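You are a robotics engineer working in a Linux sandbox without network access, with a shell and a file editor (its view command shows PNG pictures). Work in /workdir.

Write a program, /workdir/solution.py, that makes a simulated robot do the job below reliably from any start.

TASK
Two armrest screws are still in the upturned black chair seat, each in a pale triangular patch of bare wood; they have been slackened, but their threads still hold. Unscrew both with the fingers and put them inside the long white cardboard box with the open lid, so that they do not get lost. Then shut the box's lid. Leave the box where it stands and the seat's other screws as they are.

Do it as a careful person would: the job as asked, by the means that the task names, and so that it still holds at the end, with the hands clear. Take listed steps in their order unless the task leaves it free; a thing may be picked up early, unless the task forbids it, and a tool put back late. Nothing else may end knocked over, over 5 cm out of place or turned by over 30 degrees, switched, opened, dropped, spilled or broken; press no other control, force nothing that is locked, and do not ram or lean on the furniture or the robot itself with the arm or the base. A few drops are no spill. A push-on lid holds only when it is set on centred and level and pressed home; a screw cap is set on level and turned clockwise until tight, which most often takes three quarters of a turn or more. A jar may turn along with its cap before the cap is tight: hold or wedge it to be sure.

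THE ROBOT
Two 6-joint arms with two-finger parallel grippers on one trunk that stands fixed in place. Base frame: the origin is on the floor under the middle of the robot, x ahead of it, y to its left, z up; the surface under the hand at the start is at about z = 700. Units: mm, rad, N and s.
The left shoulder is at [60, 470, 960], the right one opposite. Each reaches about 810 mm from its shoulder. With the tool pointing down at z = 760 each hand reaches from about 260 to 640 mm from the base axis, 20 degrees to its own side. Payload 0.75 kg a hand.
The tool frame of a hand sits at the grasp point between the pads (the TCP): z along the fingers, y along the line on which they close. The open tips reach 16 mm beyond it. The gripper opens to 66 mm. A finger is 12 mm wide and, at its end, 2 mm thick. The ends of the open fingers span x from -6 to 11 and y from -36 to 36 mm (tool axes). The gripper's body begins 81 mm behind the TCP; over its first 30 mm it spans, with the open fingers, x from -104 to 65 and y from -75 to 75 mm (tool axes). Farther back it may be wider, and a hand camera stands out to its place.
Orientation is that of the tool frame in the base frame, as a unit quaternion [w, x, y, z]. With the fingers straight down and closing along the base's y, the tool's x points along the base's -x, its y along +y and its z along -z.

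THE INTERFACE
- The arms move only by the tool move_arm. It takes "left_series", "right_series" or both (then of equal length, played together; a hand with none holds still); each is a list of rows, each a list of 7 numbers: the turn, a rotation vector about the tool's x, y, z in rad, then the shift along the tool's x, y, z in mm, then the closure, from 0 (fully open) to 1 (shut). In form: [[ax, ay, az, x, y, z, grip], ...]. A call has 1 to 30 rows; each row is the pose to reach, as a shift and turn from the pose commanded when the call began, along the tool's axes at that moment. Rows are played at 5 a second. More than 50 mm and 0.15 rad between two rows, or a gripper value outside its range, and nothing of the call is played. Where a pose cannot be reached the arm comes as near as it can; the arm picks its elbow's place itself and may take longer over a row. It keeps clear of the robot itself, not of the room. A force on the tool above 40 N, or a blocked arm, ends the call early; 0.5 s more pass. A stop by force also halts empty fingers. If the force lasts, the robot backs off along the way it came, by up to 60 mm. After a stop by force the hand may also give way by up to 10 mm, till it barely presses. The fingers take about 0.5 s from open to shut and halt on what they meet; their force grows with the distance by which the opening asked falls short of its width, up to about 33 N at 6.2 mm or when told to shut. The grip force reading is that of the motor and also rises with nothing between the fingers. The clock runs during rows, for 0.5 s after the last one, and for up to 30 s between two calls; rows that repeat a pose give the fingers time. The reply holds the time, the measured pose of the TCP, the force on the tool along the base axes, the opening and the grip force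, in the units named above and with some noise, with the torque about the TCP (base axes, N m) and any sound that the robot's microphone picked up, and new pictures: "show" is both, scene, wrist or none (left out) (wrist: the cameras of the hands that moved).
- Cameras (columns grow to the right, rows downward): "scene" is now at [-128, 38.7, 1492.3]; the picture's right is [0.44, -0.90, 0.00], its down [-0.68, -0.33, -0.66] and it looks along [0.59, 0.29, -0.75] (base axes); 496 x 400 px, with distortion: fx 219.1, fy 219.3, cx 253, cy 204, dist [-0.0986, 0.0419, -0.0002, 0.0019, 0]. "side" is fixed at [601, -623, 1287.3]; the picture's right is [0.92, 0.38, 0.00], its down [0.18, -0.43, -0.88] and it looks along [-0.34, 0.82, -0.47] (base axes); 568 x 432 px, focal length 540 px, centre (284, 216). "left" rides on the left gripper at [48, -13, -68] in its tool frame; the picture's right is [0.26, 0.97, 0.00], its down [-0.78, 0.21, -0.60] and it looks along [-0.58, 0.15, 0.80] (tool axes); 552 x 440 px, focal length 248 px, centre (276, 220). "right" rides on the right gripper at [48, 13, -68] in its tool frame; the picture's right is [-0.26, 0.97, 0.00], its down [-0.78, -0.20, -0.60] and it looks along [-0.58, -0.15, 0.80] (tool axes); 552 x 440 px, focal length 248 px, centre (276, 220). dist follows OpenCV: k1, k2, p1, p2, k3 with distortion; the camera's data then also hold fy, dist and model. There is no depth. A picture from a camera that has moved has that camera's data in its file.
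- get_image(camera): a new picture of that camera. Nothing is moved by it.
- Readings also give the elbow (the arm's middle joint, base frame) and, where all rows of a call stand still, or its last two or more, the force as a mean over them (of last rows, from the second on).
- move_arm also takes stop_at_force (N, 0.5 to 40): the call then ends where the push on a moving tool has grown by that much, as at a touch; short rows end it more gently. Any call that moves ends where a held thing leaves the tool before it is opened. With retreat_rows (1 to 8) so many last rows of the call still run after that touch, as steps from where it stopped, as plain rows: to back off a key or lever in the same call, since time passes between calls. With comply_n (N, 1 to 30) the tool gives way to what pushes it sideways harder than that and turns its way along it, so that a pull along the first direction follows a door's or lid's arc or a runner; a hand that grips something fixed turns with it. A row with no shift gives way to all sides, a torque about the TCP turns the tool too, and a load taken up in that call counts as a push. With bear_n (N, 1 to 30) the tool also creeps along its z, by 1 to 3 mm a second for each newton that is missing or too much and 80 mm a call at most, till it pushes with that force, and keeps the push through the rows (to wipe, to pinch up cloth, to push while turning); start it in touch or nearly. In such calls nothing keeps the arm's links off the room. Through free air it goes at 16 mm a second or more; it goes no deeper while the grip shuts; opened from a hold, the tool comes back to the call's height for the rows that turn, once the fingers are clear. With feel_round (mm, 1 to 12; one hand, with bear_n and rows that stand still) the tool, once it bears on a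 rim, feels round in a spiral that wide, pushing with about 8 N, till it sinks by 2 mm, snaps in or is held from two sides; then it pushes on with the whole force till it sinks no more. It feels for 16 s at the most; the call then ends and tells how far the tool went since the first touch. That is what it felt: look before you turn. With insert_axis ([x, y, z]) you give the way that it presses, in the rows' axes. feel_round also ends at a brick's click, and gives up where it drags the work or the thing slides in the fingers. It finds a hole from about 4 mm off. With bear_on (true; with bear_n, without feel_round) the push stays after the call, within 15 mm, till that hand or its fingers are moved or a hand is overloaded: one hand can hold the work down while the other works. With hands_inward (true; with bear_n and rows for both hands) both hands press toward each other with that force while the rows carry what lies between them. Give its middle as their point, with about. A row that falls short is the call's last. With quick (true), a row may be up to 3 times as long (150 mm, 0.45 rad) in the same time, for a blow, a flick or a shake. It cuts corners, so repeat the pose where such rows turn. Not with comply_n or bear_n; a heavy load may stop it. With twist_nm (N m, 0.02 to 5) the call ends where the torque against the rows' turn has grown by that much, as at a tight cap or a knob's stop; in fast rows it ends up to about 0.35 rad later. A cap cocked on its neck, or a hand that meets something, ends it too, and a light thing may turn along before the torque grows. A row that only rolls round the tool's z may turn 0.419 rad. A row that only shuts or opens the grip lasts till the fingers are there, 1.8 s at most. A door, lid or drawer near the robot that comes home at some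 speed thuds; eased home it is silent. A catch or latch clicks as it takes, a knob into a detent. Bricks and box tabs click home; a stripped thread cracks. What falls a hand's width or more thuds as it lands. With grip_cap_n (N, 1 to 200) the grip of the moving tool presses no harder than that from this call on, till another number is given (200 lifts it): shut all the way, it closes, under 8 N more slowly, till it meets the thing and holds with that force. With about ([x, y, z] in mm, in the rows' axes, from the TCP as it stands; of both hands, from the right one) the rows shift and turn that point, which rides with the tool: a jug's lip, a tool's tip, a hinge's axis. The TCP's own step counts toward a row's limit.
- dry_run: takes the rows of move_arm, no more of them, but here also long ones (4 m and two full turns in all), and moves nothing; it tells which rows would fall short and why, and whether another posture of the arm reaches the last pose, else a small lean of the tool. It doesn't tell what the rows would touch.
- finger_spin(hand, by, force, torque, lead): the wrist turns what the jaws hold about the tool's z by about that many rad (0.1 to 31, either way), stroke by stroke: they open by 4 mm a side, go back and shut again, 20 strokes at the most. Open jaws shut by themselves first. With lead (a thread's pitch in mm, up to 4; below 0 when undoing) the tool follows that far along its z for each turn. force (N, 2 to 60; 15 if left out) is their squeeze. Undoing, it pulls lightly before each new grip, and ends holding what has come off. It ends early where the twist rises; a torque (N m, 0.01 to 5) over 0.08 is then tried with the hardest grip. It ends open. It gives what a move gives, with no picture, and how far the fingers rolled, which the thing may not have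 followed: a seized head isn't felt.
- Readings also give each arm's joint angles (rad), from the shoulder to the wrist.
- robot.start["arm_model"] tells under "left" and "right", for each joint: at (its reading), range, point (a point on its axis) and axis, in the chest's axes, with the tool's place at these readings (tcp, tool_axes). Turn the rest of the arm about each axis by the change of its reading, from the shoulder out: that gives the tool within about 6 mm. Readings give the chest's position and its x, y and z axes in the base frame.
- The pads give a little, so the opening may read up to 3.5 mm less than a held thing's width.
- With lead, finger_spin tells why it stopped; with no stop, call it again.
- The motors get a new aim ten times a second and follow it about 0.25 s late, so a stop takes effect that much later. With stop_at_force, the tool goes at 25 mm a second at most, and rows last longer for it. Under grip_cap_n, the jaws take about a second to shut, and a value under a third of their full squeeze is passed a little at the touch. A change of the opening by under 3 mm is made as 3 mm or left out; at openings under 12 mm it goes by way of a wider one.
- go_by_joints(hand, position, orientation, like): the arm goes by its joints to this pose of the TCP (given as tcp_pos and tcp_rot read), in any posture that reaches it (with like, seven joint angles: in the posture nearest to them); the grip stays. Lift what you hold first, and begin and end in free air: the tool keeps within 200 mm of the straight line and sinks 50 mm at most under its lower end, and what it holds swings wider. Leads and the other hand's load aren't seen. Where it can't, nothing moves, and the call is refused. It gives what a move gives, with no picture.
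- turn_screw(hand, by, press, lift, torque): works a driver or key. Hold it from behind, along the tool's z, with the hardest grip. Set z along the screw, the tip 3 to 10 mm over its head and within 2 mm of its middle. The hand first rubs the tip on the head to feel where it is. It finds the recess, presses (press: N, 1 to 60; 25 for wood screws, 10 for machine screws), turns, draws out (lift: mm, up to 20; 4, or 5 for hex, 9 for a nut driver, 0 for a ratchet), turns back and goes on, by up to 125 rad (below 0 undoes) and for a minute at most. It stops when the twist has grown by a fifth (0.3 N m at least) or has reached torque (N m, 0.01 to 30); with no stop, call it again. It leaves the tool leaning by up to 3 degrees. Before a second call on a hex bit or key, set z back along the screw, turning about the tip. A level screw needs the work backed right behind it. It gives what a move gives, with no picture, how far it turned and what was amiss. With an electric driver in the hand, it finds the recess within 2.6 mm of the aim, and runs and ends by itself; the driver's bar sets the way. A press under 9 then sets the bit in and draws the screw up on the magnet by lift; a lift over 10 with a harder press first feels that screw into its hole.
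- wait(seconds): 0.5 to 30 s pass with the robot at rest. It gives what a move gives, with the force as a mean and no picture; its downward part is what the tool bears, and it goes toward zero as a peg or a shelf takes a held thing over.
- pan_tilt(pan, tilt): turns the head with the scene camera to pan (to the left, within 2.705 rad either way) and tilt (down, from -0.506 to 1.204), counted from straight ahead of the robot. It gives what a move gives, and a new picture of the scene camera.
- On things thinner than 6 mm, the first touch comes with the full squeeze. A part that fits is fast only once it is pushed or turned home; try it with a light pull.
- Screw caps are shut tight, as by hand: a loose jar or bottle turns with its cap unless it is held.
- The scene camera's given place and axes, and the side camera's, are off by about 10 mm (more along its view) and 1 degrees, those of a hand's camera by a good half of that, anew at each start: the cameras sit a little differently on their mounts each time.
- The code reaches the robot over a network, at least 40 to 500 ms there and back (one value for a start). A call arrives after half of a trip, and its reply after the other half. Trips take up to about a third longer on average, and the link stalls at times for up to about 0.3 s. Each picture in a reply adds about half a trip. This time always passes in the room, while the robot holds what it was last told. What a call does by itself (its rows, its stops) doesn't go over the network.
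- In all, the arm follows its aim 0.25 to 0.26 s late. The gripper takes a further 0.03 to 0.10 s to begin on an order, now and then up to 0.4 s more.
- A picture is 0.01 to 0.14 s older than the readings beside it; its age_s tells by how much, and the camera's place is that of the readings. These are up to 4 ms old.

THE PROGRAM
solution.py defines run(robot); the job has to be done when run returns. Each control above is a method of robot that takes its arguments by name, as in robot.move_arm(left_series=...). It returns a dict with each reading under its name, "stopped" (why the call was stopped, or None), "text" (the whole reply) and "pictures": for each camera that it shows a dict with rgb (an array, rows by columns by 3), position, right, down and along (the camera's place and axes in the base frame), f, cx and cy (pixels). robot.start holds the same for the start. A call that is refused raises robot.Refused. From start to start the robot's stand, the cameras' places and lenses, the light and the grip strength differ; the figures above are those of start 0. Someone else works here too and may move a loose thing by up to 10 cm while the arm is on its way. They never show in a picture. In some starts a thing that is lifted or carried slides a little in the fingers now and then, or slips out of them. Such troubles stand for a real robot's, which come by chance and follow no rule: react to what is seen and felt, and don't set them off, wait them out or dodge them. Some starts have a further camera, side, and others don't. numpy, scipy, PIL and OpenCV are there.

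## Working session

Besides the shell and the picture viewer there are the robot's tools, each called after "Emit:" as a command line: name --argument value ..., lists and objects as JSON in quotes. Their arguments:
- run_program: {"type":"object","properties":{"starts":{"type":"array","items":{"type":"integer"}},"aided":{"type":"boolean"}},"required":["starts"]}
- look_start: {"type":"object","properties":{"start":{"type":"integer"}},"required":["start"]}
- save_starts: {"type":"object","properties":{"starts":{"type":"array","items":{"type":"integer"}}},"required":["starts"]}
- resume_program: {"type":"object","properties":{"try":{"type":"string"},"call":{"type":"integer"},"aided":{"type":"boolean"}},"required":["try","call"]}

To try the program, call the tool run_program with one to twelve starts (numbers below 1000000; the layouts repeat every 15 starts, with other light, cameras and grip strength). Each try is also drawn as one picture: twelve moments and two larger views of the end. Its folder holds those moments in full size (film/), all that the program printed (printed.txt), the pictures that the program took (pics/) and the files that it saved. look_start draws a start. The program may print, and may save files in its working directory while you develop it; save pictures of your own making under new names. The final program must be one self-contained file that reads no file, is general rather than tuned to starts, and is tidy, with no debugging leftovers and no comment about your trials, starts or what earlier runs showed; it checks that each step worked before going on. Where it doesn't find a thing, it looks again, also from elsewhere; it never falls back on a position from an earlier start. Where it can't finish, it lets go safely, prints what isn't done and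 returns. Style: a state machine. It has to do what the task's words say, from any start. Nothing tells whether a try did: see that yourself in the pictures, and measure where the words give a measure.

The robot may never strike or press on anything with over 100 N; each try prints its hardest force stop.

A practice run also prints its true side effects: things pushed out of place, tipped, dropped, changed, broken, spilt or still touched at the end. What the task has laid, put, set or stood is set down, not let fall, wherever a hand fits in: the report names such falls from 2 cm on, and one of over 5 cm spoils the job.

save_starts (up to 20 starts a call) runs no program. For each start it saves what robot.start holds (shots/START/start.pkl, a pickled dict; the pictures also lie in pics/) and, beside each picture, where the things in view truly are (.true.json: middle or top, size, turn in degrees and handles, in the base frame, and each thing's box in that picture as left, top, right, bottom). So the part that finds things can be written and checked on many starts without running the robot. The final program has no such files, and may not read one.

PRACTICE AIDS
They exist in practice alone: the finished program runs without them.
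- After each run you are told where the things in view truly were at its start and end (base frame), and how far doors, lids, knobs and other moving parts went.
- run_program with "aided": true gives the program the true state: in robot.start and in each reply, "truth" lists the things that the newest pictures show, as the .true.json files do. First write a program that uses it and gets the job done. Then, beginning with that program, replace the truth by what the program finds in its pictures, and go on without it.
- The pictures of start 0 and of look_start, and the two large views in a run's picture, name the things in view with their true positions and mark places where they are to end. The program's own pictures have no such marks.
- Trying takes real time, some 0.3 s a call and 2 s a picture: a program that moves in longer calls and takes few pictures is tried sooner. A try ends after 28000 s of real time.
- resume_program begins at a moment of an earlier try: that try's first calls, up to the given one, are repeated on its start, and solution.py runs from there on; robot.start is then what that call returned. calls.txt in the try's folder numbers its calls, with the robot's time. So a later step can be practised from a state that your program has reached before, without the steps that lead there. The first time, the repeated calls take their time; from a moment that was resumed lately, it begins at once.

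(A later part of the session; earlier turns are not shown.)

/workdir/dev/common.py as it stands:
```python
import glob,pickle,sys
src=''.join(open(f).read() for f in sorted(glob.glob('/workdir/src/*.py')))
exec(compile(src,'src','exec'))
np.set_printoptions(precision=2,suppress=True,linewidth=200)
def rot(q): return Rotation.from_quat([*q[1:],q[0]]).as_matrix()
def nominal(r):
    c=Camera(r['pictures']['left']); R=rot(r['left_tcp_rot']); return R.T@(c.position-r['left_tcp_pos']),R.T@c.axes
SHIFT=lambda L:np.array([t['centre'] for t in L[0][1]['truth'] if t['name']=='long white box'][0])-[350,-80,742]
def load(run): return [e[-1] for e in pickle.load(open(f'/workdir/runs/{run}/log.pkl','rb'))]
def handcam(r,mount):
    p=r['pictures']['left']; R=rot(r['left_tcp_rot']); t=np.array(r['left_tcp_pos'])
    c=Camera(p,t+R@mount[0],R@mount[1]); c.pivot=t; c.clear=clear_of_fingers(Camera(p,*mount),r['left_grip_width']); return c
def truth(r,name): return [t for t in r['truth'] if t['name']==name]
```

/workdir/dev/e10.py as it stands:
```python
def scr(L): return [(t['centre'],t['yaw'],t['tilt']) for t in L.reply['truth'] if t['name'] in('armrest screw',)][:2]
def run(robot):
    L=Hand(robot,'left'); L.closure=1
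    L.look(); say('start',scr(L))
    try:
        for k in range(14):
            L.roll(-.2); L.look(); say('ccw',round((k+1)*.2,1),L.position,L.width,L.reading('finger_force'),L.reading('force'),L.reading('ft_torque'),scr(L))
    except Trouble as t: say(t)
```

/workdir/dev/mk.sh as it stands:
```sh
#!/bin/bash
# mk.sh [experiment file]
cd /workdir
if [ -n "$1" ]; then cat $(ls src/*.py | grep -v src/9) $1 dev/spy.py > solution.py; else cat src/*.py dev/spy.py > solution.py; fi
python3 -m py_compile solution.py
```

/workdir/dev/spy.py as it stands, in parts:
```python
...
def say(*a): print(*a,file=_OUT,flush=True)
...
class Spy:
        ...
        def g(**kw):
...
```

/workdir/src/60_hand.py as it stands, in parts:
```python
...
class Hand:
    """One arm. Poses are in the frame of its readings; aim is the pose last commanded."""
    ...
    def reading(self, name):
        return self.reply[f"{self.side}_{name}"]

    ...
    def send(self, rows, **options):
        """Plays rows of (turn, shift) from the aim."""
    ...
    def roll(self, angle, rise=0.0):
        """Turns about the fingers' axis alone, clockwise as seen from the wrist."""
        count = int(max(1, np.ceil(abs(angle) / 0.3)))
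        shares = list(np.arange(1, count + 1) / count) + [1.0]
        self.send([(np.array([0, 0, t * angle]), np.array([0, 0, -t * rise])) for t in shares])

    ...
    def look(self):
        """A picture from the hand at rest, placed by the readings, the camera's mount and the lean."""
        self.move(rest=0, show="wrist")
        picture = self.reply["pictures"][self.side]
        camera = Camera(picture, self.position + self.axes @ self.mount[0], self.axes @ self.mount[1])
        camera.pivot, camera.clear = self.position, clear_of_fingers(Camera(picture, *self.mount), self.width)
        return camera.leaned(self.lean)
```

```bash
cd /workdir; grep -v '^  #' runs/012_start9/out.txt | cut -c1-200
```

```text
Traceback (most recent call last):
  File "solution.py", line 659, in run
    try: _run(Spy(robot))
         ~~~~^^^^^^^^^^^^
  File "solution.py", line 620, in run
    L=Hand(robot,'left'); L.closure=1
  File "solution.py", line 488, in __init__
    camera = Camera(robot.start["pictures"][side])
                    ~~~~~~~~~~~~~~~~~~~~~~~^^^^^^
KeyError: 'left'
```

```bash
cd /workdir; python3 - <<'E'
s=open('/workdir/dev/spy.py').read()
s=s.replace("def run(robot):\n    try:","def run(robot):\n    for side in ('left','right'):\n        if side not in robot.start['pictures']: robot.start['pictures'].update(robot.get_image(camera=side)['pictures'])\n    try:")
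open('/workdir/dev/spy.py','w').write(s)
E
dev/mk.sh dev/e10.py
```

```text
(no output)
```

Emit:
resume_program --try "011_start9" --call 34 --aided true

```text
start 9: the program ran to its end; ended at 104 s after 31 calls; force stops 0; side effects: arm screw is still touched; picture: runs/013_start9/film.png
truly, at the start (base frame, mm): chair seat middle [513.0, 346.0, 728.0], turned -90.0 degrees; long white box lid middle [400.0, 129.0, 814.0], turned to 150.0 degrees (shut 0.0, open 150.0); plate screw middle [443.0, 465.0, 750.0], turned -90.0 degrees; armrest screw middle [337.0, 410.0, 762.0], turned -90.0 degrees; armrest screw middle [337.0, 295.0, 762.0], turned -90.0 degrees; plate screw middle [443.0, 260.0, 750.0], turned -90.0 degrees; plate screw middle [585.0, 465.0, 750.0], turned -90.0 degrees; long white box middle [400.0, 20.0, 742.0], turned 0.0 degrees; plate screw middle [585.0, 260.0, 750.0], turned -90.0 degrees; tilt lock lever middle [616.0, 644.0, 721.0], slid to 0.0 (shut 0.0, open 20.0)
truly, at the end (base frame, mm): chair seat middle [513.0, 346.0, 728.0], turned -90.0 degrees; long white box lid middle [400.0, 129.0, 814.0], turned to 150.0 degrees (shut 0.0, open 150.0); armrest screw middle [337.0, 295.0, 762.0], turned 70.0 degrees; plate screw middle [443.0, 260.0, 750.0], turned -90.0 degrees; armrest screw middle [337.0, 410.0, 762.0], turned -90.0 degrees; plate screw middle [443.0, 465.0, 750.0], turned -90.0 degrees; plate screw middle [585.0, 260.0, 750.0], turned -90.0 degrees; long white box middle [400.0, 20.0, 742.0], turned 0.0 degrees; plate screw middle [585.0, 465.0, 750.0], turned -90.0 degrees
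truly, parts that move: long white box lid turns from 0 (shut) to 150 (open) degrees: 150 at the start, 150 to 150 on the way, 150 at the end; tilt lock lever slides from 0 (shut) to 20 (open) mm: 0 at the start, 0 to 0 on the way, 0 at the end
```

```bash
cd /workdir; grep -v '^  #' runs/013_start9/out.txt | cut -c1-200
```

```text
start [([337.0, 295.0, 762.0], -90.0, 0), ([337.0, 410.0, 762.0], -90.0, 0)]
ccw 0.2 [336.6 294.2 778. ] 10.9 24.0 [-3.0, 0.9, -0.3] [0.03, -0.12, -0.06] [([336.0, 295.0, 762.0], -81.0, 0), ([337.0, 410.0, 762.0], -90.0, 0)]
ccw 0.4 [336.7 294.3 778.2] 10.9 23.4 [-2.7, 0.0, 0.1] [0.05, -0.06, -0.09] [([336.0, 295.0, 762.0], -69.0, 0), ([337.0, 410.0, 762.0], -90.0, 0)]
ccw 0.6 [337.2 294.4 778.3] 10.9 24.3 [-2.0, 1.4, 1.6] [0.09, 0.11, -0.05] [([337.0, 295.0, 763.0], -57.0, 0), ([337.0, 410.0, 762.0], -90.0, 0)]
ccw 0.8 [337.2 294.4 778.2] 10.9 24.0 [0.2, -0.1, -0.2] [0.0, -0.03, -0.03] [([337.0, 295.0, 763.0], -46.0, 0), ([337.0, 410.0, 762.0], -90.0, 0)]
ccw 1.0 [337.1 294.5 778.2] 10.9 24.1 [-6.5, 4.2, 2.5] [-0.08, -0.19, -0.05] [([337.0, 295.0, 763.0], -34.0, 0), ([337.0, 410.0, 762.0], -90.0, 0)]
ccw 1.2 [337.1 294.7 778.1] 10.9 23.6 [-0.4, 0.7, 1.3] [0.16, 0.16, -0.03] [([337.0, 295.0, 762.0], -23.0, 0), ([337.0, 410.0, 762.0], -90.0, 0)]
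ccw 1.4 [336.9 294.8 778. ] 10.9 24.0 [-0.3, -0.1, -0.9] [0.08, 0.0, -0.13] [([337.0, 295.0, 762.0], -11.0, 1), ([337.0, 410.0, 762.0], -90.0, 0)]
ccw 1.6 [336.9 294.9 777.9] 11.1 24.2 [-0.3, -0.2, -0.6] [0.04, -0.04, -0.09] [([337.0, 295.0, 762.0], 0.0, 1), ([337.0, 410.0, 762.0], -90.0, 0)]
ccw 1.8 [336.8 295.  777.9] 11.1 24.4 [0.3, 0.1, -0.2] [0.05, -0.03, -0.08] [([337.0, 295.0, 762.0], 12.0, 0), ([337.0, 410.0, 762.0], -90.0, 0)]
ccw 2.0 [336.6 295.  777.8] 11.1 24.2 [-2.7, 2.8, 0.4] [-0.07, -0.23, -0.12] [([337.0, 295.0, 762.0], 23.0, 0), ([337.0, 410.0, 762.0], -90.0, 0)]
ccw 2.2 [336.5 295.  777.8] 11.1 23.8 [-3.5, 1.3, 0.4] [-0.09, -0.2, -0.12] [([337.0, 295.0, 762.0], 34.0, 0), ([337.0, 410.0, 762.0], -90.0, 0)]
ccw 2.4 [336.4 295.  777.7] 11.1 23.8 [-0.4, 0.3, 1.6] [0.18, 0.35, 0.03] [([337.0, 295.0, 762.0], 46.0, 0), ([337.0, 410.0, 762.0], -90.0, 0)]
ccw 2.6 [336.1 294.8 777.9] 11.1 24.4 [-5.6, 3.5, -0.5] [-0.13, -0.29, -0.15] [([337.0, 295.0, 762.0], 58.0, 0), ([337.0, 410.0, 762.0], -90.0, 0)]
ccw 2.8 [336.  294.8 777.9] 11.1 24.3 [-0.2, 0.3, 1.3] [0.15, 0.32, 0.04] [([337.0, 295.0, 762.0], 70.0, 0), ([337.0, 410.0, 762.0], -90.0, 0)]
```

```bash
cd /workdir; cat > dev/t7.py <<'E'
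exec(open('/workdir/dev/common.py').read())
for run in sys.argv[1:]:
    L=pickle.load(open(f'runs/{run}/log.pkl','rb'))
    def near(i,p,step):
        while 0<=i<len(L):
            r=L[i][-1]
            c=[t for t in (r.get('truth') or []) if t['name']=='armrest screw' and np.hypot(*(np.array(t['centre'])-p)[:2])<30]
            if c: return c[0]
            i+=step
    for i,e in enumerate(L):
        if len(e)==3 and 'grip_cap_n' in e[1]:
            r=e[2]; R=rot(r['left_tcp_rot']); p=np.array(r['left_tcp_pos']); a=np.degrees(np.arctan2(R[1,1],R[0,1]))
            b=near(i-1,p,-1); g=near(i,p,1); n=near(i+1,p,1); r2=L[i+1][-1]
            print(run,i,'w',r['left_grip_width'],'f',r['left_finger_force'],'z',p[2],'closing dir %.0f'%a,'yaw',b['yaw'],g['yaw'],n['yaw'],'rel60 %.0f'%((a-b['yaw'])%60),'next w',r2['left_grip_width'],'dq %.2f'%(r2['left_joint angles'][-1]-r['left_joint angles'][-1]))
E
python3 dev/t7.py 006_start0 006_start14 007_start0 007_start9 008_start9 010_start9 011_start0 011_start9
```

```text
006_start0 45 w 11.1 f 21.7 z 780.9 closing dir -108 yaw -90.0 -91.0 -91.0 rel60 42 next w 11.1 dq 0.00
006_start14 35 w 12.3 f 24.3 z 776.7 closing dir -96 yaw -90.0 -90.0 -90.0 rel60 54 next w 12.3 dq 0.00
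007_start0 35 w 10.9 f 23.0 z 776.7 closing dir -127 yaw -90.0 -103.0 -103.0 rel60 23 next w 10.9 dq 0.00
007_start0 91 w 10.9 f 22.9 z 777.6 closing dir -111 yaw -90.0 -90.0 -90.0 rel60 39 next w 10.9 dq 0.00
007_start9 41 w 10.9 f 23.3 z 776.6 closing dir -109 yaw -90.0 -90.0 -90.0 rel60 41 next w 10.9 dq 0.00
007_start9 99 w 12.3 f 24.0 z 777.7 closing dir -89 yaw -90.0 -90.0 -90.0 rel60 1 next w 12.3 dq 0.00
008_start9 4 w 12.6 f 22.8 z 776.1 closing dir -143 yaw -90.0 -90.0 -90.0 rel60 7 next w 12.6 dq 0.00
010_start9 2 w 11.1 f 23.9 z 776.3 closing dir 11 yaw -90.0 -90.0 -90.0 rel60 41 next w 11.1 dq 0.00
011_start0 35 w 11.1 f 22.6 z 778.5 closing dir -115 yaw -90.0 -91.0 -87.0 rel60 35 next w 0.0 dq 1.73
011_start0 62 w 11.1 f 19.2 z 777.8 closing dir -114 yaw -87.0 -98.0 -130.0 rel60 33 next w 11.1 dq 5.71
011_start0 111 w 12.2 f 24.1 z 776.8 closing dir -131 yaw -90.0 -90.0 -87.0 rel60 19 next w 0.0 dq 2.84
011_start0 141 w 12.0 f 24.7 z 778.1 closing dir -128 yaw -87.0 -87.0 -86.0 rel60 19 next w 0.0 dq 1.53
011_start0 168 w 12.4 f 24.2 z 777.8 closing dir -128 yaw -86.0 -86.0 -86.0 rel60 18 next w 0.0 dq 1.86
011_start0 195 w 12.4 f 24.0 z 777.7 closing dir -129 yaw -86.0 -86.0 -87.0 rel60 17 next w 0.0 dq 2.71
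011_start0 224 w 12.4 f 23.3 z 777.7 closing dir -129 yaw -87.0 -87.0 -85.0 rel60 18 next w 0.0 dq 1.96
011_start0 252 w 12.6 f 24.3 z 777.0 closing dir -129 yaw -85.0 -85.0 -85.0 rel60 16 next w 0.0 dq 2.33
011_start0 282 w 12.4 f 25.1 z 777.2 closing dir -129 yaw -85.0 -85.0 -85.0 rel60 16 next w 0.0 dq 2.14
011_start0 309 w 12.6 f 22.6 z 777.4 closing dir -130 yaw -85.0 -85.0 -84.0 rel60 15 next w 0.0 dq 2.19
011_start0 336 w 12.4 f 23.7 z 777.5 closing dir -129 yaw -84.0 -85.0 -84.0 rel60 15 next w 0.0 dq 1.99
011_start0 366 w 12.6 f 23.3 z 777.5 closing dir -130 yaw -84.0 -84.0 -85.0 rel60 14 next w 0.0 dq 1.94
011_start0 393 w 12.6 f 23.6 z 777.4 closing dir -129 yaw -85.0 -85.0 -84.0 rel60 16 next w 0.0 dq 2.90
011_start0 421 w 12.6 f 23.5 z 776.8 closing dir -129 yaw -84.0 -84.0 -84.0 rel60 15 next w 0.0 dq 2.85
011_start9 34 w 11.1 f 23.8 z 777.8 closing dir -108 yaw -90.0 -90.0 -87.0 rel60 42 next w 0.0 dq 1.55
011_start9 64 w 10.9 f 23.5 z 776.9 closing dir -107 yaw -87.0 -87.0 -124.0 rel60 40 next w 10.9 dq 5.70
011_start9 116 w 12.3 f 20.9 z 778.2 closing dir -90 yaw -90.0 -90.0 -87.0 rel60 0 next w 0.0 dq 3.44
011_start9 143 w 12.2 f 21.0 z 778.3 closing dir -88 yaw -87.0 -87.0 -88.0 rel60 59 next w 0.0 dq 2.27
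011_start9 171 w 12.3 f 21.8 z 777.7 closing dir -88 yaw -88.0 -87.0 -87.0 rel60 0 next w 0.0 dq 4.28
011_start9 199 w 12.2 f 22.7 z 778.3 closing dir -87 yaw -87.0 -87.0 -87.0 rel60 60 next w 0.0 dq 3.36
011_start9 227 w 12.2 f 22.2 z 777.5 closing dir -88 yaw -87.0 -87.0 -87.0 rel60 59 next w 0.0 dq 3.45
011_start9 254 w 12.2 f 21.2 z 777.3 closing dir -87 yaw -87.0 -87.0 -87.0 rel60 60 next w 0.0 dq 3.36
011_start9 283 w 12.2 f 22.1 z 777.4 closing dir -87 yaw -87.0 -86.0 -88.0 rel60 60 next w 0.0 dq 2.19
011_start9 310 w 11.2 f 18.3 z 776.6 closing dir -88 yaw -88.0 -72.0 -102.0 rel60 60 next w 11.1 dq 5.76
```

```bash
cd /workdir; cat > dev/e11.py <<'E'
def scr(L):
    return [(t['centre'],t['yaw'],t['tilt']) for t in L.reply['truth'] if t['name'] in('armrest screw',) and np.hypot(*(np.array(t['centre'])-L.position)[:2])<30]
def rep(L,tag): say(tag,round(L.wrist,2),L.position,L.width,L.reading('finger_force'),L.reading('force'),L.reading('ft_torque'),scr(L))
def run(robot):
    L=Hand(robot,'left'); L.closure=1
    try:
        L.look(); rep(L,'look')
        L.roll(L.wrist-2.88,rise=.9); rep(L,'stroke')
    except Trouble as t: say(t); rep(L,'lost')
E
dev/mk.sh dev/e11.py
```

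```text
(no output)
```

Emit:
resume_program --try "011_start9" --call 34 --aided true

```text
start 9: the program ran to its end; ended at 70 s after 4 calls; force stops 0; side effects: arm screw is still touched; picture: runs/014_start9/film.png
truly, at the start (base frame, mm): chair seat middle [513.0, 346.0, 728.0], turned -90.0 degrees; long white box lid middle [400.0, 129.0, 814.0], turned to 150.0 degrees (shut 0.0, open 150.0); plate screw middle [443.0, 465.0, 750.0], turned -90.0 degrees; armrest screw middle [337.0, 410.0, 762.0], turned -90.0 degrees; armrest screw middle [337.0, 295.0, 762.0], turned -90.0 degrees; plate screw middle [443.0, 260.0, 750.0], turned -90.0 degrees; plate screw middle [585.0, 465.0, 750.0], turned -90.0 degrees; long white box middle [400.0, 20.0, 742.0], turned 0.0 degrees; plate screw middle [585.0, 260.0, 750.0], turned -90.0 degrees; tilt lock lever middle [616.0, 644.0, 721.0], slid to 0.0 (shut 0.0, open 20.0)
truly, at the end (base frame, mm): chair seat middle [512.0, 345.0, 728.0], turned -90.0 degrees; long white box lid middle [400.0, 129.0, 814.0], turned to 150.0 degrees (shut 0.0, open 150.0); armrest screw middle [336.0, 294.0, 762.0], turned -87.0 degrees; armrest screw middle [336.0, 409.0, 762.0], turned -90.0 degrees; plate screw middle [442.0, 259.0, 750.0], turned -90.0 degrees; plate screw middle [442.0, 464.0, 750.0], turned -90.0 degrees; plate screw middle [584.0, 260.0, 750.0], turned -90.0 degrees; plate screw middle [584.0, 465.0, 750.0], turned -90.0 degrees; long white box middle [400.0, 20.0, 742.0], turned 0.0 degrees; tilt lock lever middle [616.0, 644.0, 721.0], slid to 0.0 (shut 0.0, open 20.0)
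truly, parts that move: long white box lid turns from 0 (shut) to 150 (open) degrees: 150 at the start, 150 to 150 on the way, 150 at the end; tilt lock lever slides from 0 (shut) to 20 (open) mm: 0 at the start, 0 to 0 on the way, 0 at the end
```

```bash
cd /workdir; grep -v '^  #' runs/014_start9/out.txt | cut -c1-200
```

```text
look -2.88 [336.1 294.3 777.8] 10.9 24.5 [0.9, 0.0, 2.5] [0.24, 0.35, 0.0] [([337.0, 295.0, 762.0], -90.0, 0)]
stopped in row 6 (left hand): the held thing left the tool; the commanded pose is now the measured one
lost -1.31 [342.3 301.  778.9] 0.0 15.8 [-3.5, 3.2, -1.6] [-0.23, -0.3, 0.08] [([336.0, 294.0, 762.0], -87.0, 0)]
```

```bash
cd /workdir; cat > dev/e11.py <<'E'
def scr(L):
    return [(t['centre'],t['yaw'],t['tilt']) for t in L.reply['truth'] if t['name'] in('armrest screw',) and np.hypot(*(np.array(t['centre'])-L.position)[:2])<30]
def rep(L,tag): say(tag,round(L.wrist,2),L.position,L.width,L.reading('finger_force'),L.reading('force'),L.reading('ft_torque'),scr(L))
def spin(L,rate,n,rise=0):
    L.send([(np.array([0,0,rate*k]),np.array([0,0,-rise*k/n])) for k in list(range(1,n+1))+[n]]); rep(L,f'{rate}x{n}')
def run(robot):
    L=Hand(robot,'left'); L.closure=1
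    try:
        L.look(); rep(L,'look')
        spin(L,-.3,2); spin(L,-.3,1); spin(L,-.1,6); spin(L,-.2,4); spin(L,-.3,4);  spin(L,-.3,7)
    except Trouble as t: say(t); rep(L,'lost')
E
dev/mk.sh dev/e11.py
```

```text
(no output)
```

Emit:
resume_program --try "011_start9" --call 34 --aided true

```text
start 9: the program ran to its end; ended at 80 s after 9 calls; force stops 0; side effects: none; picture: runs/015_start9/film.png
truly, at the start (base frame, mm): chair seat middle [513.0, 346.0, 728.0], turned -90.0 degrees; long white box lid middle [400.0, 129.0, 814.0], turned to 150.0 degrees (shut 0.0, open 150.0); plate screw middle [443.0, 465.0, 750.0], turned -90.0 degrees; armrest screw middle [337.0, 410.0, 762.0], turned -90.0 degrees; armrest screw middle [337.0, 295.0, 762.0], turned -90.0 degrees; plate screw middle [443.0, 260.0, 750.0], turned -90.0 degrees; plate screw middle [585.0, 465.0, 750.0], turned -90.0 degrees; long white box middle [400.0, 20.0, 742.0], turned 0.0 degrees; plate screw middle [585.0, 260.0, 750.0], turned -90.0 degrees; tilt lock lever middle [616.0, 644.0, 721.0], slid to 0.0 (shut 0.0, open 20.0)
truly, at the end (base frame, mm): chair seat middle [513.0, 347.0, 728.0], turned -90.0 degrees; long white box lid middle [400.0, 129.0, 814.0], turned to 150.0 degrees (shut 0.0, open 150.0); armrest screw middle [337.0, 297.0, 762.0], turned 136.0 degrees; plate screw middle [443.0, 261.0, 750.0], turned -90.0 degrees; armrest screw middle [337.0, 412.0, 762.0], turned -90.0 degrees; plate screw middle [444.0, 466.0, 750.0], turned -90.0 degrees; plate screw middle [585.0, 261.0, 750.0], turned -90.0 degrees; long white box middle [400.0, 20.0, 742.0], turned 0.0 degrees; plate screw middle [586.0, 466.0, 750.0],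 turned -90.0 degrees
truly, parts that move: long white box lid turns from 0 (shut) to 150 (open) degrees: 150 at the start, 150 to 150 on the way, 150 at the end; tilt lock lever slides from 0 (shut) to 20 (open) mm: 0 at the start, 0 to 0 on the way, 0 at the end
```

```bash
cd /workdir; grep -v '^  #' runs/015_start9/out.txt | cut -c1-200
```

```text
look -2.88 [336.1 294.3 777.8] 10.9 24.5 [0.9, 0.0, 2.5] [0.24, 0.35, 0.0] [([337.0, 295.0, 762.0], -90.0, 0)]
-0.3x2 -2.3 [339.4 295.1 778.4] 11.5 24.3 [-1.6, 5.3, -0.3] [-0.13, -0.45, -0.09] [([336.0, 295.0, 762.0], -82.0, 1)]
-0.3x1 -1.98 [343.1 298.1 779.2] 5.5 22.5 [3.9, 6.5, 2.2] [-0.2, -0.29, 0.0] [([336.0, 295.0, 762.0], -74.0, 1)]
-0.1x6 -1.39 [340.4 301.1 779.1] 5.5 21.6 [3.6, 8.1, 9.3] [-0.11, -0.23, -0.14] [([337.0, 295.0, 762.0], -41.0, 2)]
-0.2x4 -0.59 [334.7 302.  778.8] 5.5 21.6 [-8.0, 12.1, 16.9] [-0.06, -0.28, -0.26] [([337.0, 295.0, 762.0], 2.0, 2)]
-0.3x4 0.61 [328.7 295.1 778.7] 5.5 21.6 [-10.9, 0.4, 17.2] [0.4, 0.56, -0.12] [([337.0, 295.0, 762.0], 70.0, 2)]
stopped in row 8 (left hand): the held thing left the tool; the commanded pose is now the measured one
lost 2.71 [340.6 288.3 781. ] 0.0 0.7 [-4.1, 2.4, -1.5] [-0.22, -0.28, 0.0] [([337.0, 297.0, 762.0], 136.0, 0)]
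```

```bash
cd /workdir && ls && wc -l src/* && cat dev/mk.sh && cat src/10_base.py src/60_hand.py
```

```text
__pycache__
cams.py
dev
m.png
m_left.png
m_right.png
m_scene.png
m_side.png
pics
runs
shots
solution.py
src
start0
summ.py
  113 src/10_base.py
   96 src/20_fingers.py
   44 src/30_cross.py
   50 src/35_patch.py
  165 src/40_box.py
  129 src/60_hand.py
   20 src/70_room.py
  367 src/90_job.py
  984 total
#!/bin/bash
# mk.sh [experiment file]
cd /workdir
if [ -n "$1" ]; then cat $(ls src/*.py | grep -v src/9) $1 dev/spy.py > solution.py; else cat src/*.py dev/spy.py > solution.py; fi
python3 -m py_compile solution.py
"""Unscrew the two armrest screws by hand, lay them in the white box and shut its lid."""
import copy
import itertools
from collections import Counter, namedtuple

import cv2
import numpy as np
from scipy.ndimage import gaussian_filter, map_coordinates
from scipy.optimize import least_squares
from scipy.spatial.transform import Rotation

UP = np.array([0.0, 0.0, 1.0])
DOWN = np.diag([-1.0, 1.0, -1.0])  # fingers down, closing along the base's y
TIP = 16.0                         # fingertips beyond the TCP
FULL_OPEN = 66.0
TABLE = 700.0


def turn(vector):
    return Rotation.from_rotvec(vector).as_matrix()


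def turn_of(matrix):
    return Rotation.from_matrix(matrix).as_rotvec()


def unit(vector):
    return vector / np.linalg.norm(vector, axis=-1, keepdims=True)


def wrap(angle, period=2 * np.pi):
    return (angle + period / 2) % period - period / 2


def sample(image, pixels):
    """Values of a one-channel image at pixel coordinates (pixel middles at 0.5)."""
    rows_cols = pixels.reshape(-1, 2).T[::-1] - 0.5
    return map_coordinates(image, rows_cols, order=1, mode="nearest").reshape(pixels.shape[:-1])


class Camera:
    """A picture with the place and axes (columns: right, down, along) it was taken from."""

    def __init__(self, picture, position=None, axes=None):
        self.picture = picture
        self.rgb = np.asarray(picture["rgb"])
        self.position = np.array(picture["position"], float) if position is None else position
        self.axes = np.array([picture[k] for k in ("right", "down", "along")], float).T if axes is None else axes
        self.focal = np.array([picture["f"], picture.get("fy") or picture["f"]])
        self.centre = np.array([picture["cx"], picture["cy"]])
        self.dist = picture.get("dist")
        self.clear = np.ones(self.rgb.shape[:2], np.uint8)  # 0 where the fingers hide the room
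        self.pivot = self.position                          # the point that errors of its axes turn about

    def project(self, points):
        local = (points - self.position) @ self.axes
        xy = local[..., :2] / np.maximum(local[..., 2:], 1e-3)
        if self.dist is not None:
            k1, k2, p1, p2, k3 = self.dist
            x, y = xy[..., 0], xy[..., 1]
            r2 = x * x + y * y
            radial = 1 + r2 * (k1 + r2 * (k2 + r2 * k3))
            xy = np.stack([x * radial + 2 * p1 * x * y + p2 * (r2 + 2 * x * x),
                           y * radial + 2 * p2 * x * y + p1 * (r2 + 2 * y * y)], -1)
        return xy * self.focal + self.centre

    def rays(self, pixels):
        xy = (np.asarray(pixels, float) - self.centre) / self.focal
        if self.dist is not None:
            flat = cv2.undistortPoints(xy.reshape(-1, 1, 2), np.eye(3), np.array(self.dist, float))
            xy = flat.reshape(xy.shape)
        return unit(np.concatenate([xy, np.ones_like(xy[..., :1])], -1) @ self.axes.T)

    def on_level(self, pixels, z):
        rays = self.rays(pixels)
        return self.position + rays * ((z - self.position[2]) / np.minimum(rays[..., 2:], -1e-3))

    def sees(self, pixels, margin=2):
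        size = np.array(self.rgb.shape[1::-1])
        inside = np.all((pixels > margin) & (pixels < size - margin), axis=-1)
        return inside & (sample(self.clear, pixels) > 0)

    def leaned(self, lean):
        """The same picture, with the camera turned about its pivot."""
        other, matrix = copy.copy(self), turn(lean)
        other.position, other.axes = self.pivot + matrix @ (self.position - self.pivot), matrix @ self.axes
        return other

    def grey(self, blur=0.6):
        return gaussian_filter(self.rgb.astype(np.float32).mean(2), blur)


class Plan:
    """A level square of the room, as a grid on which pictures are laid out from above."""

    def __init__(self, middle, reach, step):
        self.middle, self.step = np.array(middle, float), step
        self.half = int(round(reach / step))
        index = np.arange(2 * self.half + 1)
        self.grid = self.point(np.stack(np.meshgrid(index, index), -1))

    def point(self, cells):
        xy = (np.asarray(cells, float) - self.half) * self.step
        return self.middle + np.concatenate([xy, np.zeros_like(xy[..., :1])], -1)

    def cell(self, points):
        return (np.asarray(points)[..., :2] - self.middle[:2]) / self.step + self.half

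    def lay(self, camera, image):
        pixels = np.clip(camera.project(self.grid), -50, 5000).astype(np.float32) - 0.5
        return cv2.remap(image, pixels[..., 0], pixels[..., 1], cv2.INTER_LINEAR)




# ---------------------------------------------------------------- moving a hand

class Trouble(Exception):
    """A step did not work out."""


class Hand:
    """One arm. Poses are in the frame of its readings; aim is the pose last commanded."""
    WRIST = 200.0                          # from the TCP back to the wrist
    EASY_STRETCH, FULL_STRETCH = 578, 595  # from the shoulder to the wrist

    def __init__(self, robot, side):
        self.robot, self.side, self.reply = robot, side, robot.start
        self.shoulder = np.array([60.0, 470.0 if side == "left" else -470.0, 960.0])
        self.aim, self.aim_axes = self.position, self.axes
        self.closure = 0.0
        self.lean = np.zeros(3)  # turn from the tool's axes as read to its true ones
        camera = Camera(robot.start["pictures"][side])
        self.mount = (self.axes.T @ (camera.position - self.position), self.axes.T @ camera.axes)

    def reading(self, name):
        return self.reply[f"{self.side}_{name}"]

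    @property
    def position(self):
        return np.array(self.reading("tcp_pos"), float)

    @property
    def axes(self):
        w, x, y, z = self.reading("tcp_rot")
        return Rotation.from_quat([x, y, z, w]).as_matrix()

    @property
    def width(self):
        return self.reading("grip_width")

    @property
    def wrist(self):
        return self.reading("joint angles")[-1]

    def holds(self):
        return self.closure == 1 and self.width > 2.5

    def stretch(self, position, axes):
        return np.linalg.norm(position - self.WRIST * axes[:, 2] - self.shoulder)

    def axes_for(self, position, true_axes):
        """Axes to command so that the tool truly has these, swung outward as far as the reach asks for."""
        axes = turn(-self.lean) @ true_axes
        outward = np.cross(unit((position - self.shoulder) * [1, 1, 0]), UP)
        for angle in np.arange(0, 0.7, 0.01):
            swung = turn(angle * outward) @ axes
            if self.stretch(position, swung) < self.EASY_STRETCH:
                break
        return swung

    def send(self, rows, **options):
        """Plays rows of (turn, shift) from the aim."""
        series = [[*map(float, w), *map(float, d), self.closure] for w, d in rows]
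        self.reply = self.robot.move_arm(**{f"{self.side}_series": series}, **options)
        w, d = rows[-1]
        self.aim, self.aim_axes = self.aim + self.aim_axes @ d, self.aim_axes @ turn(w)
        astray = np.linalg.norm(self.aim - self.position) > 35 or np.linalg.norm(turn_of(self.aim_axes.T @ self.axes)) > 0.25
        if self.reply["stopped"] or astray:
            self.aim, self.aim_axes = self.position, self.axes
            raise Trouble(self.reply["stopped"] or "the hand fell short of its aim")

    def play(self, poses, **options):
        if self.stretch(*poses[-1]) > max(self.FULL_STRETCH, self.stretch(self.aim, self.aim_axes) + 10):
            raise Trouble("out of reach")
        for k in range(0, len(poses), 30):
            self.send([(turn_of(self.aim_axes.T @ axes), self.aim_axes.T @ (position - self.aim))
                       for position, axes in poses[k:k + 30]], **options)

    def move(self, position=None, axes=None, step=25.0, rest=1, **options):
        """A straight move, step mm to a row."""
        shift = np.zeros(3) if position is None else position - self.aim
        twist = np.zeros(3) if axes is None else turn_of(self.aim_axes.T @ axes)
        count = int(max(1, np.ceil(np.linalg.norm(shift) / step), np.ceil(np.linalg.norm(twist) / 0.12)))
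        shares = list(np.arange(1, count + 1) / count) + [1.0] * rest
        self.play([(self.aim + t * shift, self.aim_axes @ turn(t * twist)) for t in shares], **options)

    def go(self, position, true_axes=None, **options):
        """A straight move to a pose whose axes are meant truly; they stay as they are if none are given."""
        true_axes = turn(self.lean) @ self.aim_axes if true_axes is None else true_axes
        self.move(position, self.axes_for(position, true_axes), **options)

    def travel(self, position, true_axes, height):
        """Up to a safe height, across, and down."""
        height = max(height, position[2])
        if np.linalg.norm((position - self.aim)[:2]) > 25 or abs(self.wrist) > 2:
            if self.aim[2] < height - 3:
                self.go(np.r_[self.aim[:2], height], rest=0)
            if abs(self.wrist) > 2:
                self.roll(self.wrist)
            self.go(np.r_[position[:2], height], true_axes)
        self.go(position, true_axes, step=20, rest=2)

    def settle(self, within=1.0, tries=4):
        """Overcomes the joints' friction by briefly aiming as far past the aim as the hand is short."""
        goal, goal_axes = self.aim, self.aim_axes
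        for attempt in range(tries):
            short = np.clip(goal - self.position, -9, 9)
            if np.linalg.norm(short) < within:
                break
            lean = turn(np.clip(turn_of(goal_axes @ self.axes.T), -0.03, 0.03))
            lasting = 0.5 * short if attempt else 0.0
            self.play([(goal + short, lean @ goal_axes)] * 3 + [(goal + lasting, goal_axes)])
            self.aim = goal

    def roll(self, angle, rise=0.0):
        """Turns about the fingers' axis alone, clockwise as seen from the wrist."""
        count = int(max(1, np.ceil(abs(angle) / 0.3)))
        shares = list(np.arange(1, count + 1) / count) + [1.0]
        self.send([(np.array([0, 0, t * angle]), np.array([0, 0, -t * rise])) for t in shares])

    def open_to(self, width, rows=3, **options):
        self.closure = float(np.clip(1 - width / FULL_OPEN, 0, 1))
        self.move(rest=rows - 1, **options)

    def look(self):
        """A picture from the hand at rest, placed by the readings, the camera's mount and the lean."""
        self.move(rest=0, show="wrist")
        picture = self.reply["pictures"][self.side]
        camera = Camera(picture, self.position + self.axes @ self.mount[0], self.axes @ self.mount[1])
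        camera.pivot, camera.clear = self.position, clear_of_fingers(Camera(picture, *self.mount), self.width)
        return camera.leaned(self.lean)
```

```bash
cd /workdir && cat src/90_job.py
```

```text
# ---------------------------------------------------------------- the job

SCREWS = 2
SCREW_LENGTH = 20.0
SEAT = TABLE + 55     # about where the top of a seat lies, until it is measured
GRIP_ABOVE = 5.0      # the TCP over the top of a gripped head
GRIP_FORCE = 25.0
WORK_OPENING = 26.0
WOUND = 2.88          # the wrist's travel to either side
PARKED = np.array([250.0, -350.0, 1070.0])
WORK_AREA = np.array([450.0, 120.0, 0.0])


class Job:
    """A state machine: each state does one step, checks it and returns the state that comes next."""

    def __init__(self, robot):
        self.robot = robot
        self.hand, self.other = Hand(robot, "left"), Hand(robot, "right")
        self.home = self.hand.position
        self.visits = Counter()
        self.box, self.calibrated = None, False
        self.patches, self.patch, self.seat = [], None, SEAT
        self.head, self.free_pull = None, None
        self.carrying, self.placed, self.lid_shut = False, [], False

    def run(self):
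        limits = {self.make_room: 3, self.survey: 6, self.calibrate: 4, self.find_patch: 24, self.measure_screw: 16,
                  self.grip_screw: 30, self.carry: 10, self.shut_lid: 4, self.check_lid: 6, self.recover: 12}
        state = self.make_room
        while state:
            self.visits[state] += 1
            if self.visits[state] > limits.get(state, 40):
                print(f"Giving up at the step '{state.__name__}'.")
                state = self.give_up
            try:
                say('STATE', state.__name__)
                state = state()
            except (Trouble, self.robot.Refused) as trouble:
                print(f"{state.__name__}: {trouble}")
                say('TROUBLE', trouble)
                state = None if state in (self.give_up, self.withdraw) else self.recover
        if len(self.placed) < SCREWS:
            print(f"Not done: {SCREWS - len(self.placed)} of the {SCREWS} armrest screws still to go into the box.")
        if not self.lid_shut:
            print("Not done: the lid is not shut.")

    def next_step(self):
        if self.box is None:
            return self.survey
        if not self.calibrated:
            return self.calibrate
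        if self.carrying:
            return self.carry
        return self.find_patch if len(self.placed) < SCREWS else self.check_lid

    def safe_height(self):
        return max(self.box.top(), self.seat + 20) + 55 if self.box else TABLE + 260

    def travel(self, position, axes):
        self.hand.travel(position, axes, self.safe_height())

    # -- getting an overview

    def make_room(self):
        self.other.go(PARKED, DOWN)
        return self.survey

    def survey(self):
        """The head camera finds the box and the bare patches of the seat."""
        if self.calibrated or self.visits[self.survey] > 1:
            self.travel(self.home + [0, 90 * (self.visits[self.survey] % 2), 0], DOWN)
        pan, tilt = self.robot.start["head pan, tilt"]
        for view in ((pan, tilt), (0.3, 0.95), (-0.3, 0.9), (0.9, 0.9)):
            camera = Camera(self.robot.pan_tilt(pan=view[0], tilt=view[1])["pictures"]["scene"])
            box, overlap = match_box(camera, WORK_AREA + UP * (TABLE + Box.HEIGHT), 560, np.arange(6) * np.pi / 3, [2.3])
            patches = find_patches(camera, Plan(WORK_AREA + UP * self.seat, 460, 2.5))
            patches.sort(key=lambda patch: (patch.strength < 0.21, np.linalg.norm(patch.place - self.hand.shoulder)))
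            say('survey', box and box.values, overlap, patches[:5])
            if overlap > 0.7 and (patches or self.carrying or len(self.placed) == SCREWS):
                self.box, self.patches = box, [patch.place for patch in patches[:6]]
                return self.next_step()
        return self.survey

    def near_end(self):
        """Which way along the box lies the end that faces the robot."""
        return -np.sign(self.box.axes[0, 0]) or 1.0

    def over_box(self):
        """Tool axes for work in the box: fingers down, closing across it, the camera toward its near end."""
        camera_side = self.near_end() * self.box.axes[:, 0]
        return np.stack([camera_side, np.cross(-UP, camera_side), -UP], -1)

    def go_to_viewpoint(self, along, across, height):
        self.travel(self.box.place([self.near_end() * along, across, height]), self.over_box())

    def view_box(self, angles=None, height=125):
        """Looks at the box anew, from other places if need be. Returns the picture that showed it."""
        for along, across, higher in ((78, 45, 0), (78, 70, 50), (60, 110, 100), (20, 110, 60)):
            self.go_to_viewpoint(along, across, height + higher)
            camera = self.hand.look()
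            seen = see_box(camera, self.box, angles or [self.box.angle])
            say('box', seen and (seen[0].values[:3], np.degrees(seen[0].values[3:]), np.degrees(self.hand.lean + seen[1])))
            keep('box', camera)
            if seen:
                self.box, self.hand.lean = seen[0], self.hand.lean + seen[1]
                return camera.leaned(seen[1])
        self.box = None
        raise Trouble("the box is not where it was")

    def calibrate(self):
        """Finds how the hand camera sits, from the fingers' outlines before the white of the box."""
        self.hand.open_to(40)
        for along, across, height in ((70, 45, 150), (60, 25, 130), (60, 70, 130)):
            self.go_to_viewpoint(along, across, height)
            camera = self.hand.look()
            mount = fit_mount([(camera.picture, self.hand.width)], *self.hand.mount)
            say('mount', mount and mount[0])
            if mount:
                self.hand.mount, self.calibrated = mount, True
                self.view_box()
                return self.next_step()
        return self.survey

    # -- taking a screw out

    def find_patch(self):
        """Hovers over the next likely place and looks for a large bare patch near it."""
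        if not self.patches:
            return self.survey
        place = np.r_[self.patches.pop(0)[:2], self.seat]
        self.hand.open_to(40)
        for shift in ([0, 0, 150], [-40, 40, 230]):
            self.travel(place + shift, DOWN)
            camera = self.hand.look()
            keep('patch', camera)
            seen = [patch.place for patch in find_patches(camera, Plan(place, 170, 1.2))
                    if patch.area > 150 and patch.strength > 0.22]
            seen.sort(key=lambda other: np.linalg.norm(other - place))
            say('patches', seen)
            if seen:
                self.patch = seen[0]
                untried = [old for old in self.patches if min(np.linalg.norm((old - new)[:2]) for new in seen) > 50]
                self.patches = seen[1:] + untried
                return self.measure_screw
        return self.find_patch

    def sight_cross(self, near, reach):
        camera = self.hand.look()
        pixel, _, contrast = find_cross(camera, near, reach)
        say('cross', camera.on_level(pixel, near[2]), contrast)
        return (camera, pixel) if contrast > 0.35 and camera.sees(pixel) else None

    def measure_screw(self):
        """Looks at the patch from three sides while winding the wrist back for the first stroke."""
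        hand, head = self.hand, self.patch + UP * 16
        hand.open_to(WORK_OPENING + 8)
        hand.go(head + UP * 60, DOWN, step=15)
        hand.settle(3, 1)
        step, sightings = (hand.wrist + WOUND) / 2, []
        for k in range(3):
            if k:
                hand.roll(step)
            sightings.append(self.sight_cross(head, 18))
            if k == 1 and not any(sightings):
                return self.find_patch
        sightings = [sighting for sighting in sightings if sighting]
        if len(sightings) < 2:
            self.patches.append(self.patch)
            return self.find_patch
        head, _, misfit = locate(sightings, head)
        level = patch_level([camera for camera, _ in sightings], head)
        say('head', head, misfit, level)
        if misfit > 4 or not 8 < head[2] - level < SCREW_LENGTH + 4:
            self.patches.append(self.patch)
            return self.find_patch
        hand.open_to(WORK_OPENING)
        hand.go(head + UP * 24, step=10)
        hand.settle(2, 2)
        sighting = self.sight_cross(head, 10)
        if sighting is None:
            return self.find_again
        self.head, lean, _ = locate(sightings + [sighting], head)
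        self.seat, hand.lean = level, hand.lean + lean
        say('head', self.head, np.degrees(hand.lean))
        hand.move(hand.aim + UP * 14, step=3, rest=3)
        self.free_pull = -hand.reading("force")[2]
        say('free pull', self.free_pull)
        return self.grip_screw

    def find_again(self):
        self.patches.insert(0, self.patch)
        return self.find_patch

    def grip_screw(self):
        """Comes down round the head by sight, and shuts the fingers on it."""
        hand = self.hand
        height = max(GRIP_ABOVE, self.seat + TIP + 3 - self.head[2])
        spin = turn(hand.lean) @ hand.aim_axes[:, 0]
        upright = turn(UP * np.arctan2(-spin[1], -spin[0])) @ DOWN
        for above, within in ((22, 3.0), (height, 1.1)):
            for _ in range(4):
                hand.go(self.head + UP * above, upright, step=5)
                hand.settle(within * 0.9)
                sighting = self.sight_cross(self.head, 9)
                if sighting is None:
                    return self.find_again
                self.head = sighting[0].on_level(sighting[1], self.head[2])
                miss = np.linalg.norm((self.head - hand.position)[:2])
                if miss < within:
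                    break
        if miss > 2.5:
            return self.grip_screw
        hand.open_to(0, rows=5, grip_cap_n=GRIP_FORCE)
        say('gripped', hand.width, miss)
        if not 8 < hand.width < 15:
            raise Trouble("the fingers missed the head")
        return self.turn_screw

    def turn_screw(self):
        """One anticlockwise stroke, as long as the wrist allows."""
        self.hand.roll(self.hand.wrist - WOUND, rise=0.9)
        if not self.hand.holds():
            raise Trouble("the head slid out of the fingers")
        return self.try_screw

    def try_screw(self):
        """A light pull tells whether the thread still holds. If so, the fingers take a new grip."""
        hand = self.hand
        aim, start = hand.aim, hand.position[2]
        for pull in np.arange(6, 25, 2.5):
            hand.move(aim + UP * pull, step=3, rest=3)
            say('pull', pull, hand.position[2] - start, hand.reading('force'))
            if -hand.reading("force")[2] > self.free_pull + 6:
                break
            if hand.position[2] - start > 5:
                self.carrying = True
                hand.move(aim + UP * 40, step=6)
                return self.carry
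        hand.move(aim, step=4)
        hand.settle(1.5, 1)
        hand.open_to(WORK_OPENING)
        hand.move(aim + UP * 22, step=8)
        hand.roll(hand.wrist + WOUND)
        self.head = self.head + UP * 0.9
        return self.grip_screw

    # -- putting it into the box

    def check_grip(self):
        if not self.hand.holds():
            raise Trouble("the screw has slipped out")

    def carry(self):
        self.check_grip()
        self.view_box()
        self.check_grip()
        return self.set_down

    def place_in_box(self):
        """A pose with the screw's foot just over the floor, the hand clear of the card and of the other screw."""
        hand, box, options = self.hand, self.box, []
        lowest = GRIP_ABOVE + SCREW_LENGTH + 3 + Box.FLOOR - Box.HEIGHT
        for along, across in itertools.product(range(-10, 95, 8), range(-12, 16, 4)):
            position = box.place([self.near_end() * along, across, lowest])
            apart = min([np.linalg.norm((position - other)[:2]) for other in self.placed] + [30])
            axes = hand.axes_for(position, self.over_box())
            for higher in range(0, 40, 4):
                room = clearance(box, position + UP * higher, turn(hand.lean) @ axes, 20)
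                if room > 4 and hand.stretch(position + UP * higher, axes) < Hand.FULL_STRETCH:
                    options.append((higher - min(room, 12) - apart + 0.02 * abs(along - 60), position + UP * higher, axes, room))
                    break
        if not options:
            raise Trouble("no place in the box can be reached")
        say('spot', [(o[0], box.local(o[1]), o[3]) for o in [min(options, key=lambda option: option[0])]])
        return min(options, key=lambda option: option[0])[1:3]

    def set_down(self):
        hand = self.hand
        position, axes = self.place_in_box()
        above = np.r_[position[:2], self.box.middle[2] + 45]
        hand.move(np.r_[position[:2], above[2] + 30], axes, step=15, rest=0)
        hand.move(above, step=10)
        hand.settle(3, 2)
        self.check_grip()
        hand.move(position + UP * 15, step=10)
        hand.settle(3, 1)
        hand.move(position, step=4)
        hand.settle(2.5, 2)
        self.check_grip()
        hand.open_to(20)
        self.carrying = False
        hand.move(above, step=12)
        hand.open_to(40)
        camera = self.view_box()
        say('spots', spots_in_box(camera, self.box), position)
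        self.placed.append(position)
        return self.find_patch if len(self.placed) < SCREWS else self.shut_lid

    # -- the lid

    def shut_lid(self):
        """The fingertips come in behind the lid and sweep it round its hinge."""
        hand, box = self.hand, self.box
        back = box.axes[:, 1]
        fingers, camera_side = -back * np.sin(0.6) - UP * np.cos(0.6), -back * np.cos(0.6) + UP * np.sin(0.6)
        true_axes = np.stack([camera_side, np.cross(fingers, camera_side), fingers], -1)

        def pose(radius, angle):
            position = box.on_lid(self.near_end() * 15, radius, angle) - TIP * fingers
            return position, hand.axes_for(position, true_axes)

        first = min(box.angle + 0.4, 3.0)
        behind = pose(Box.LID, first)[0]
        self.travel(behind - 90 * fingers, true_axes)
        hand.settle(4, 1)
        hand.go(behind, step=10)
        angles = np.arange(first, 0.08, -0.09)
        hand.play([pose(max(95, Box.LID - 8 * k), angle) for k, angle in enumerate(angles)])
        hand.go(hand.aim - 60 * fingers, step=15)
        return self.check_lid

    def check_lid(self):
        keep('lid', self.view_box(angles=[0.0, 0.8, 1.7, 2.6], height=150))
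        self.lid_shut = abs(self.box.angle) < 0.06
        return self.withdraw if self.lid_shut else self.shut_lid

    # -- the end, and when things go wrong

    def back_off(self):
        hand = self.hand
        if hand.aim[2] < self.safe_height():
            hand.go(hand.aim - 50 * hand.aim_axes[:, 2], step=10)

    def recover(self):
        hand = self.hand
        hand.move(rest=2)
        if self.carrying and not hand.holds():
            keep('slip', hand.look())
            return self.give_up
        if not self.carrying and hand.closure == 1:
            hand.open_to(WORK_OPENING)
            self.patches.insert(0, self.patch)
        self.back_off()
        return self.next_step()

    def give_up(self):
        """A screw in the fingers is laid on the seat beside its hole."""
        hand = self.hand
        if self.carrying and hand.holds():
            self.travel(np.r_[self.head[:2] + [30, 0], self.seat + GRIP_ABOVE + SCREW_LENGTH + 2], DOWN)
            hand.settle(2, 2)
        if hand.closure == 1:
            hand.open_to(WORK_OPENING)
        self.carrying = False
        self.back_off()
        return self.withdraw

    def withdraw(self):
        self.travel(self.home, DOWN)
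        return None


def run(robot):
    Job(robot).run()
```

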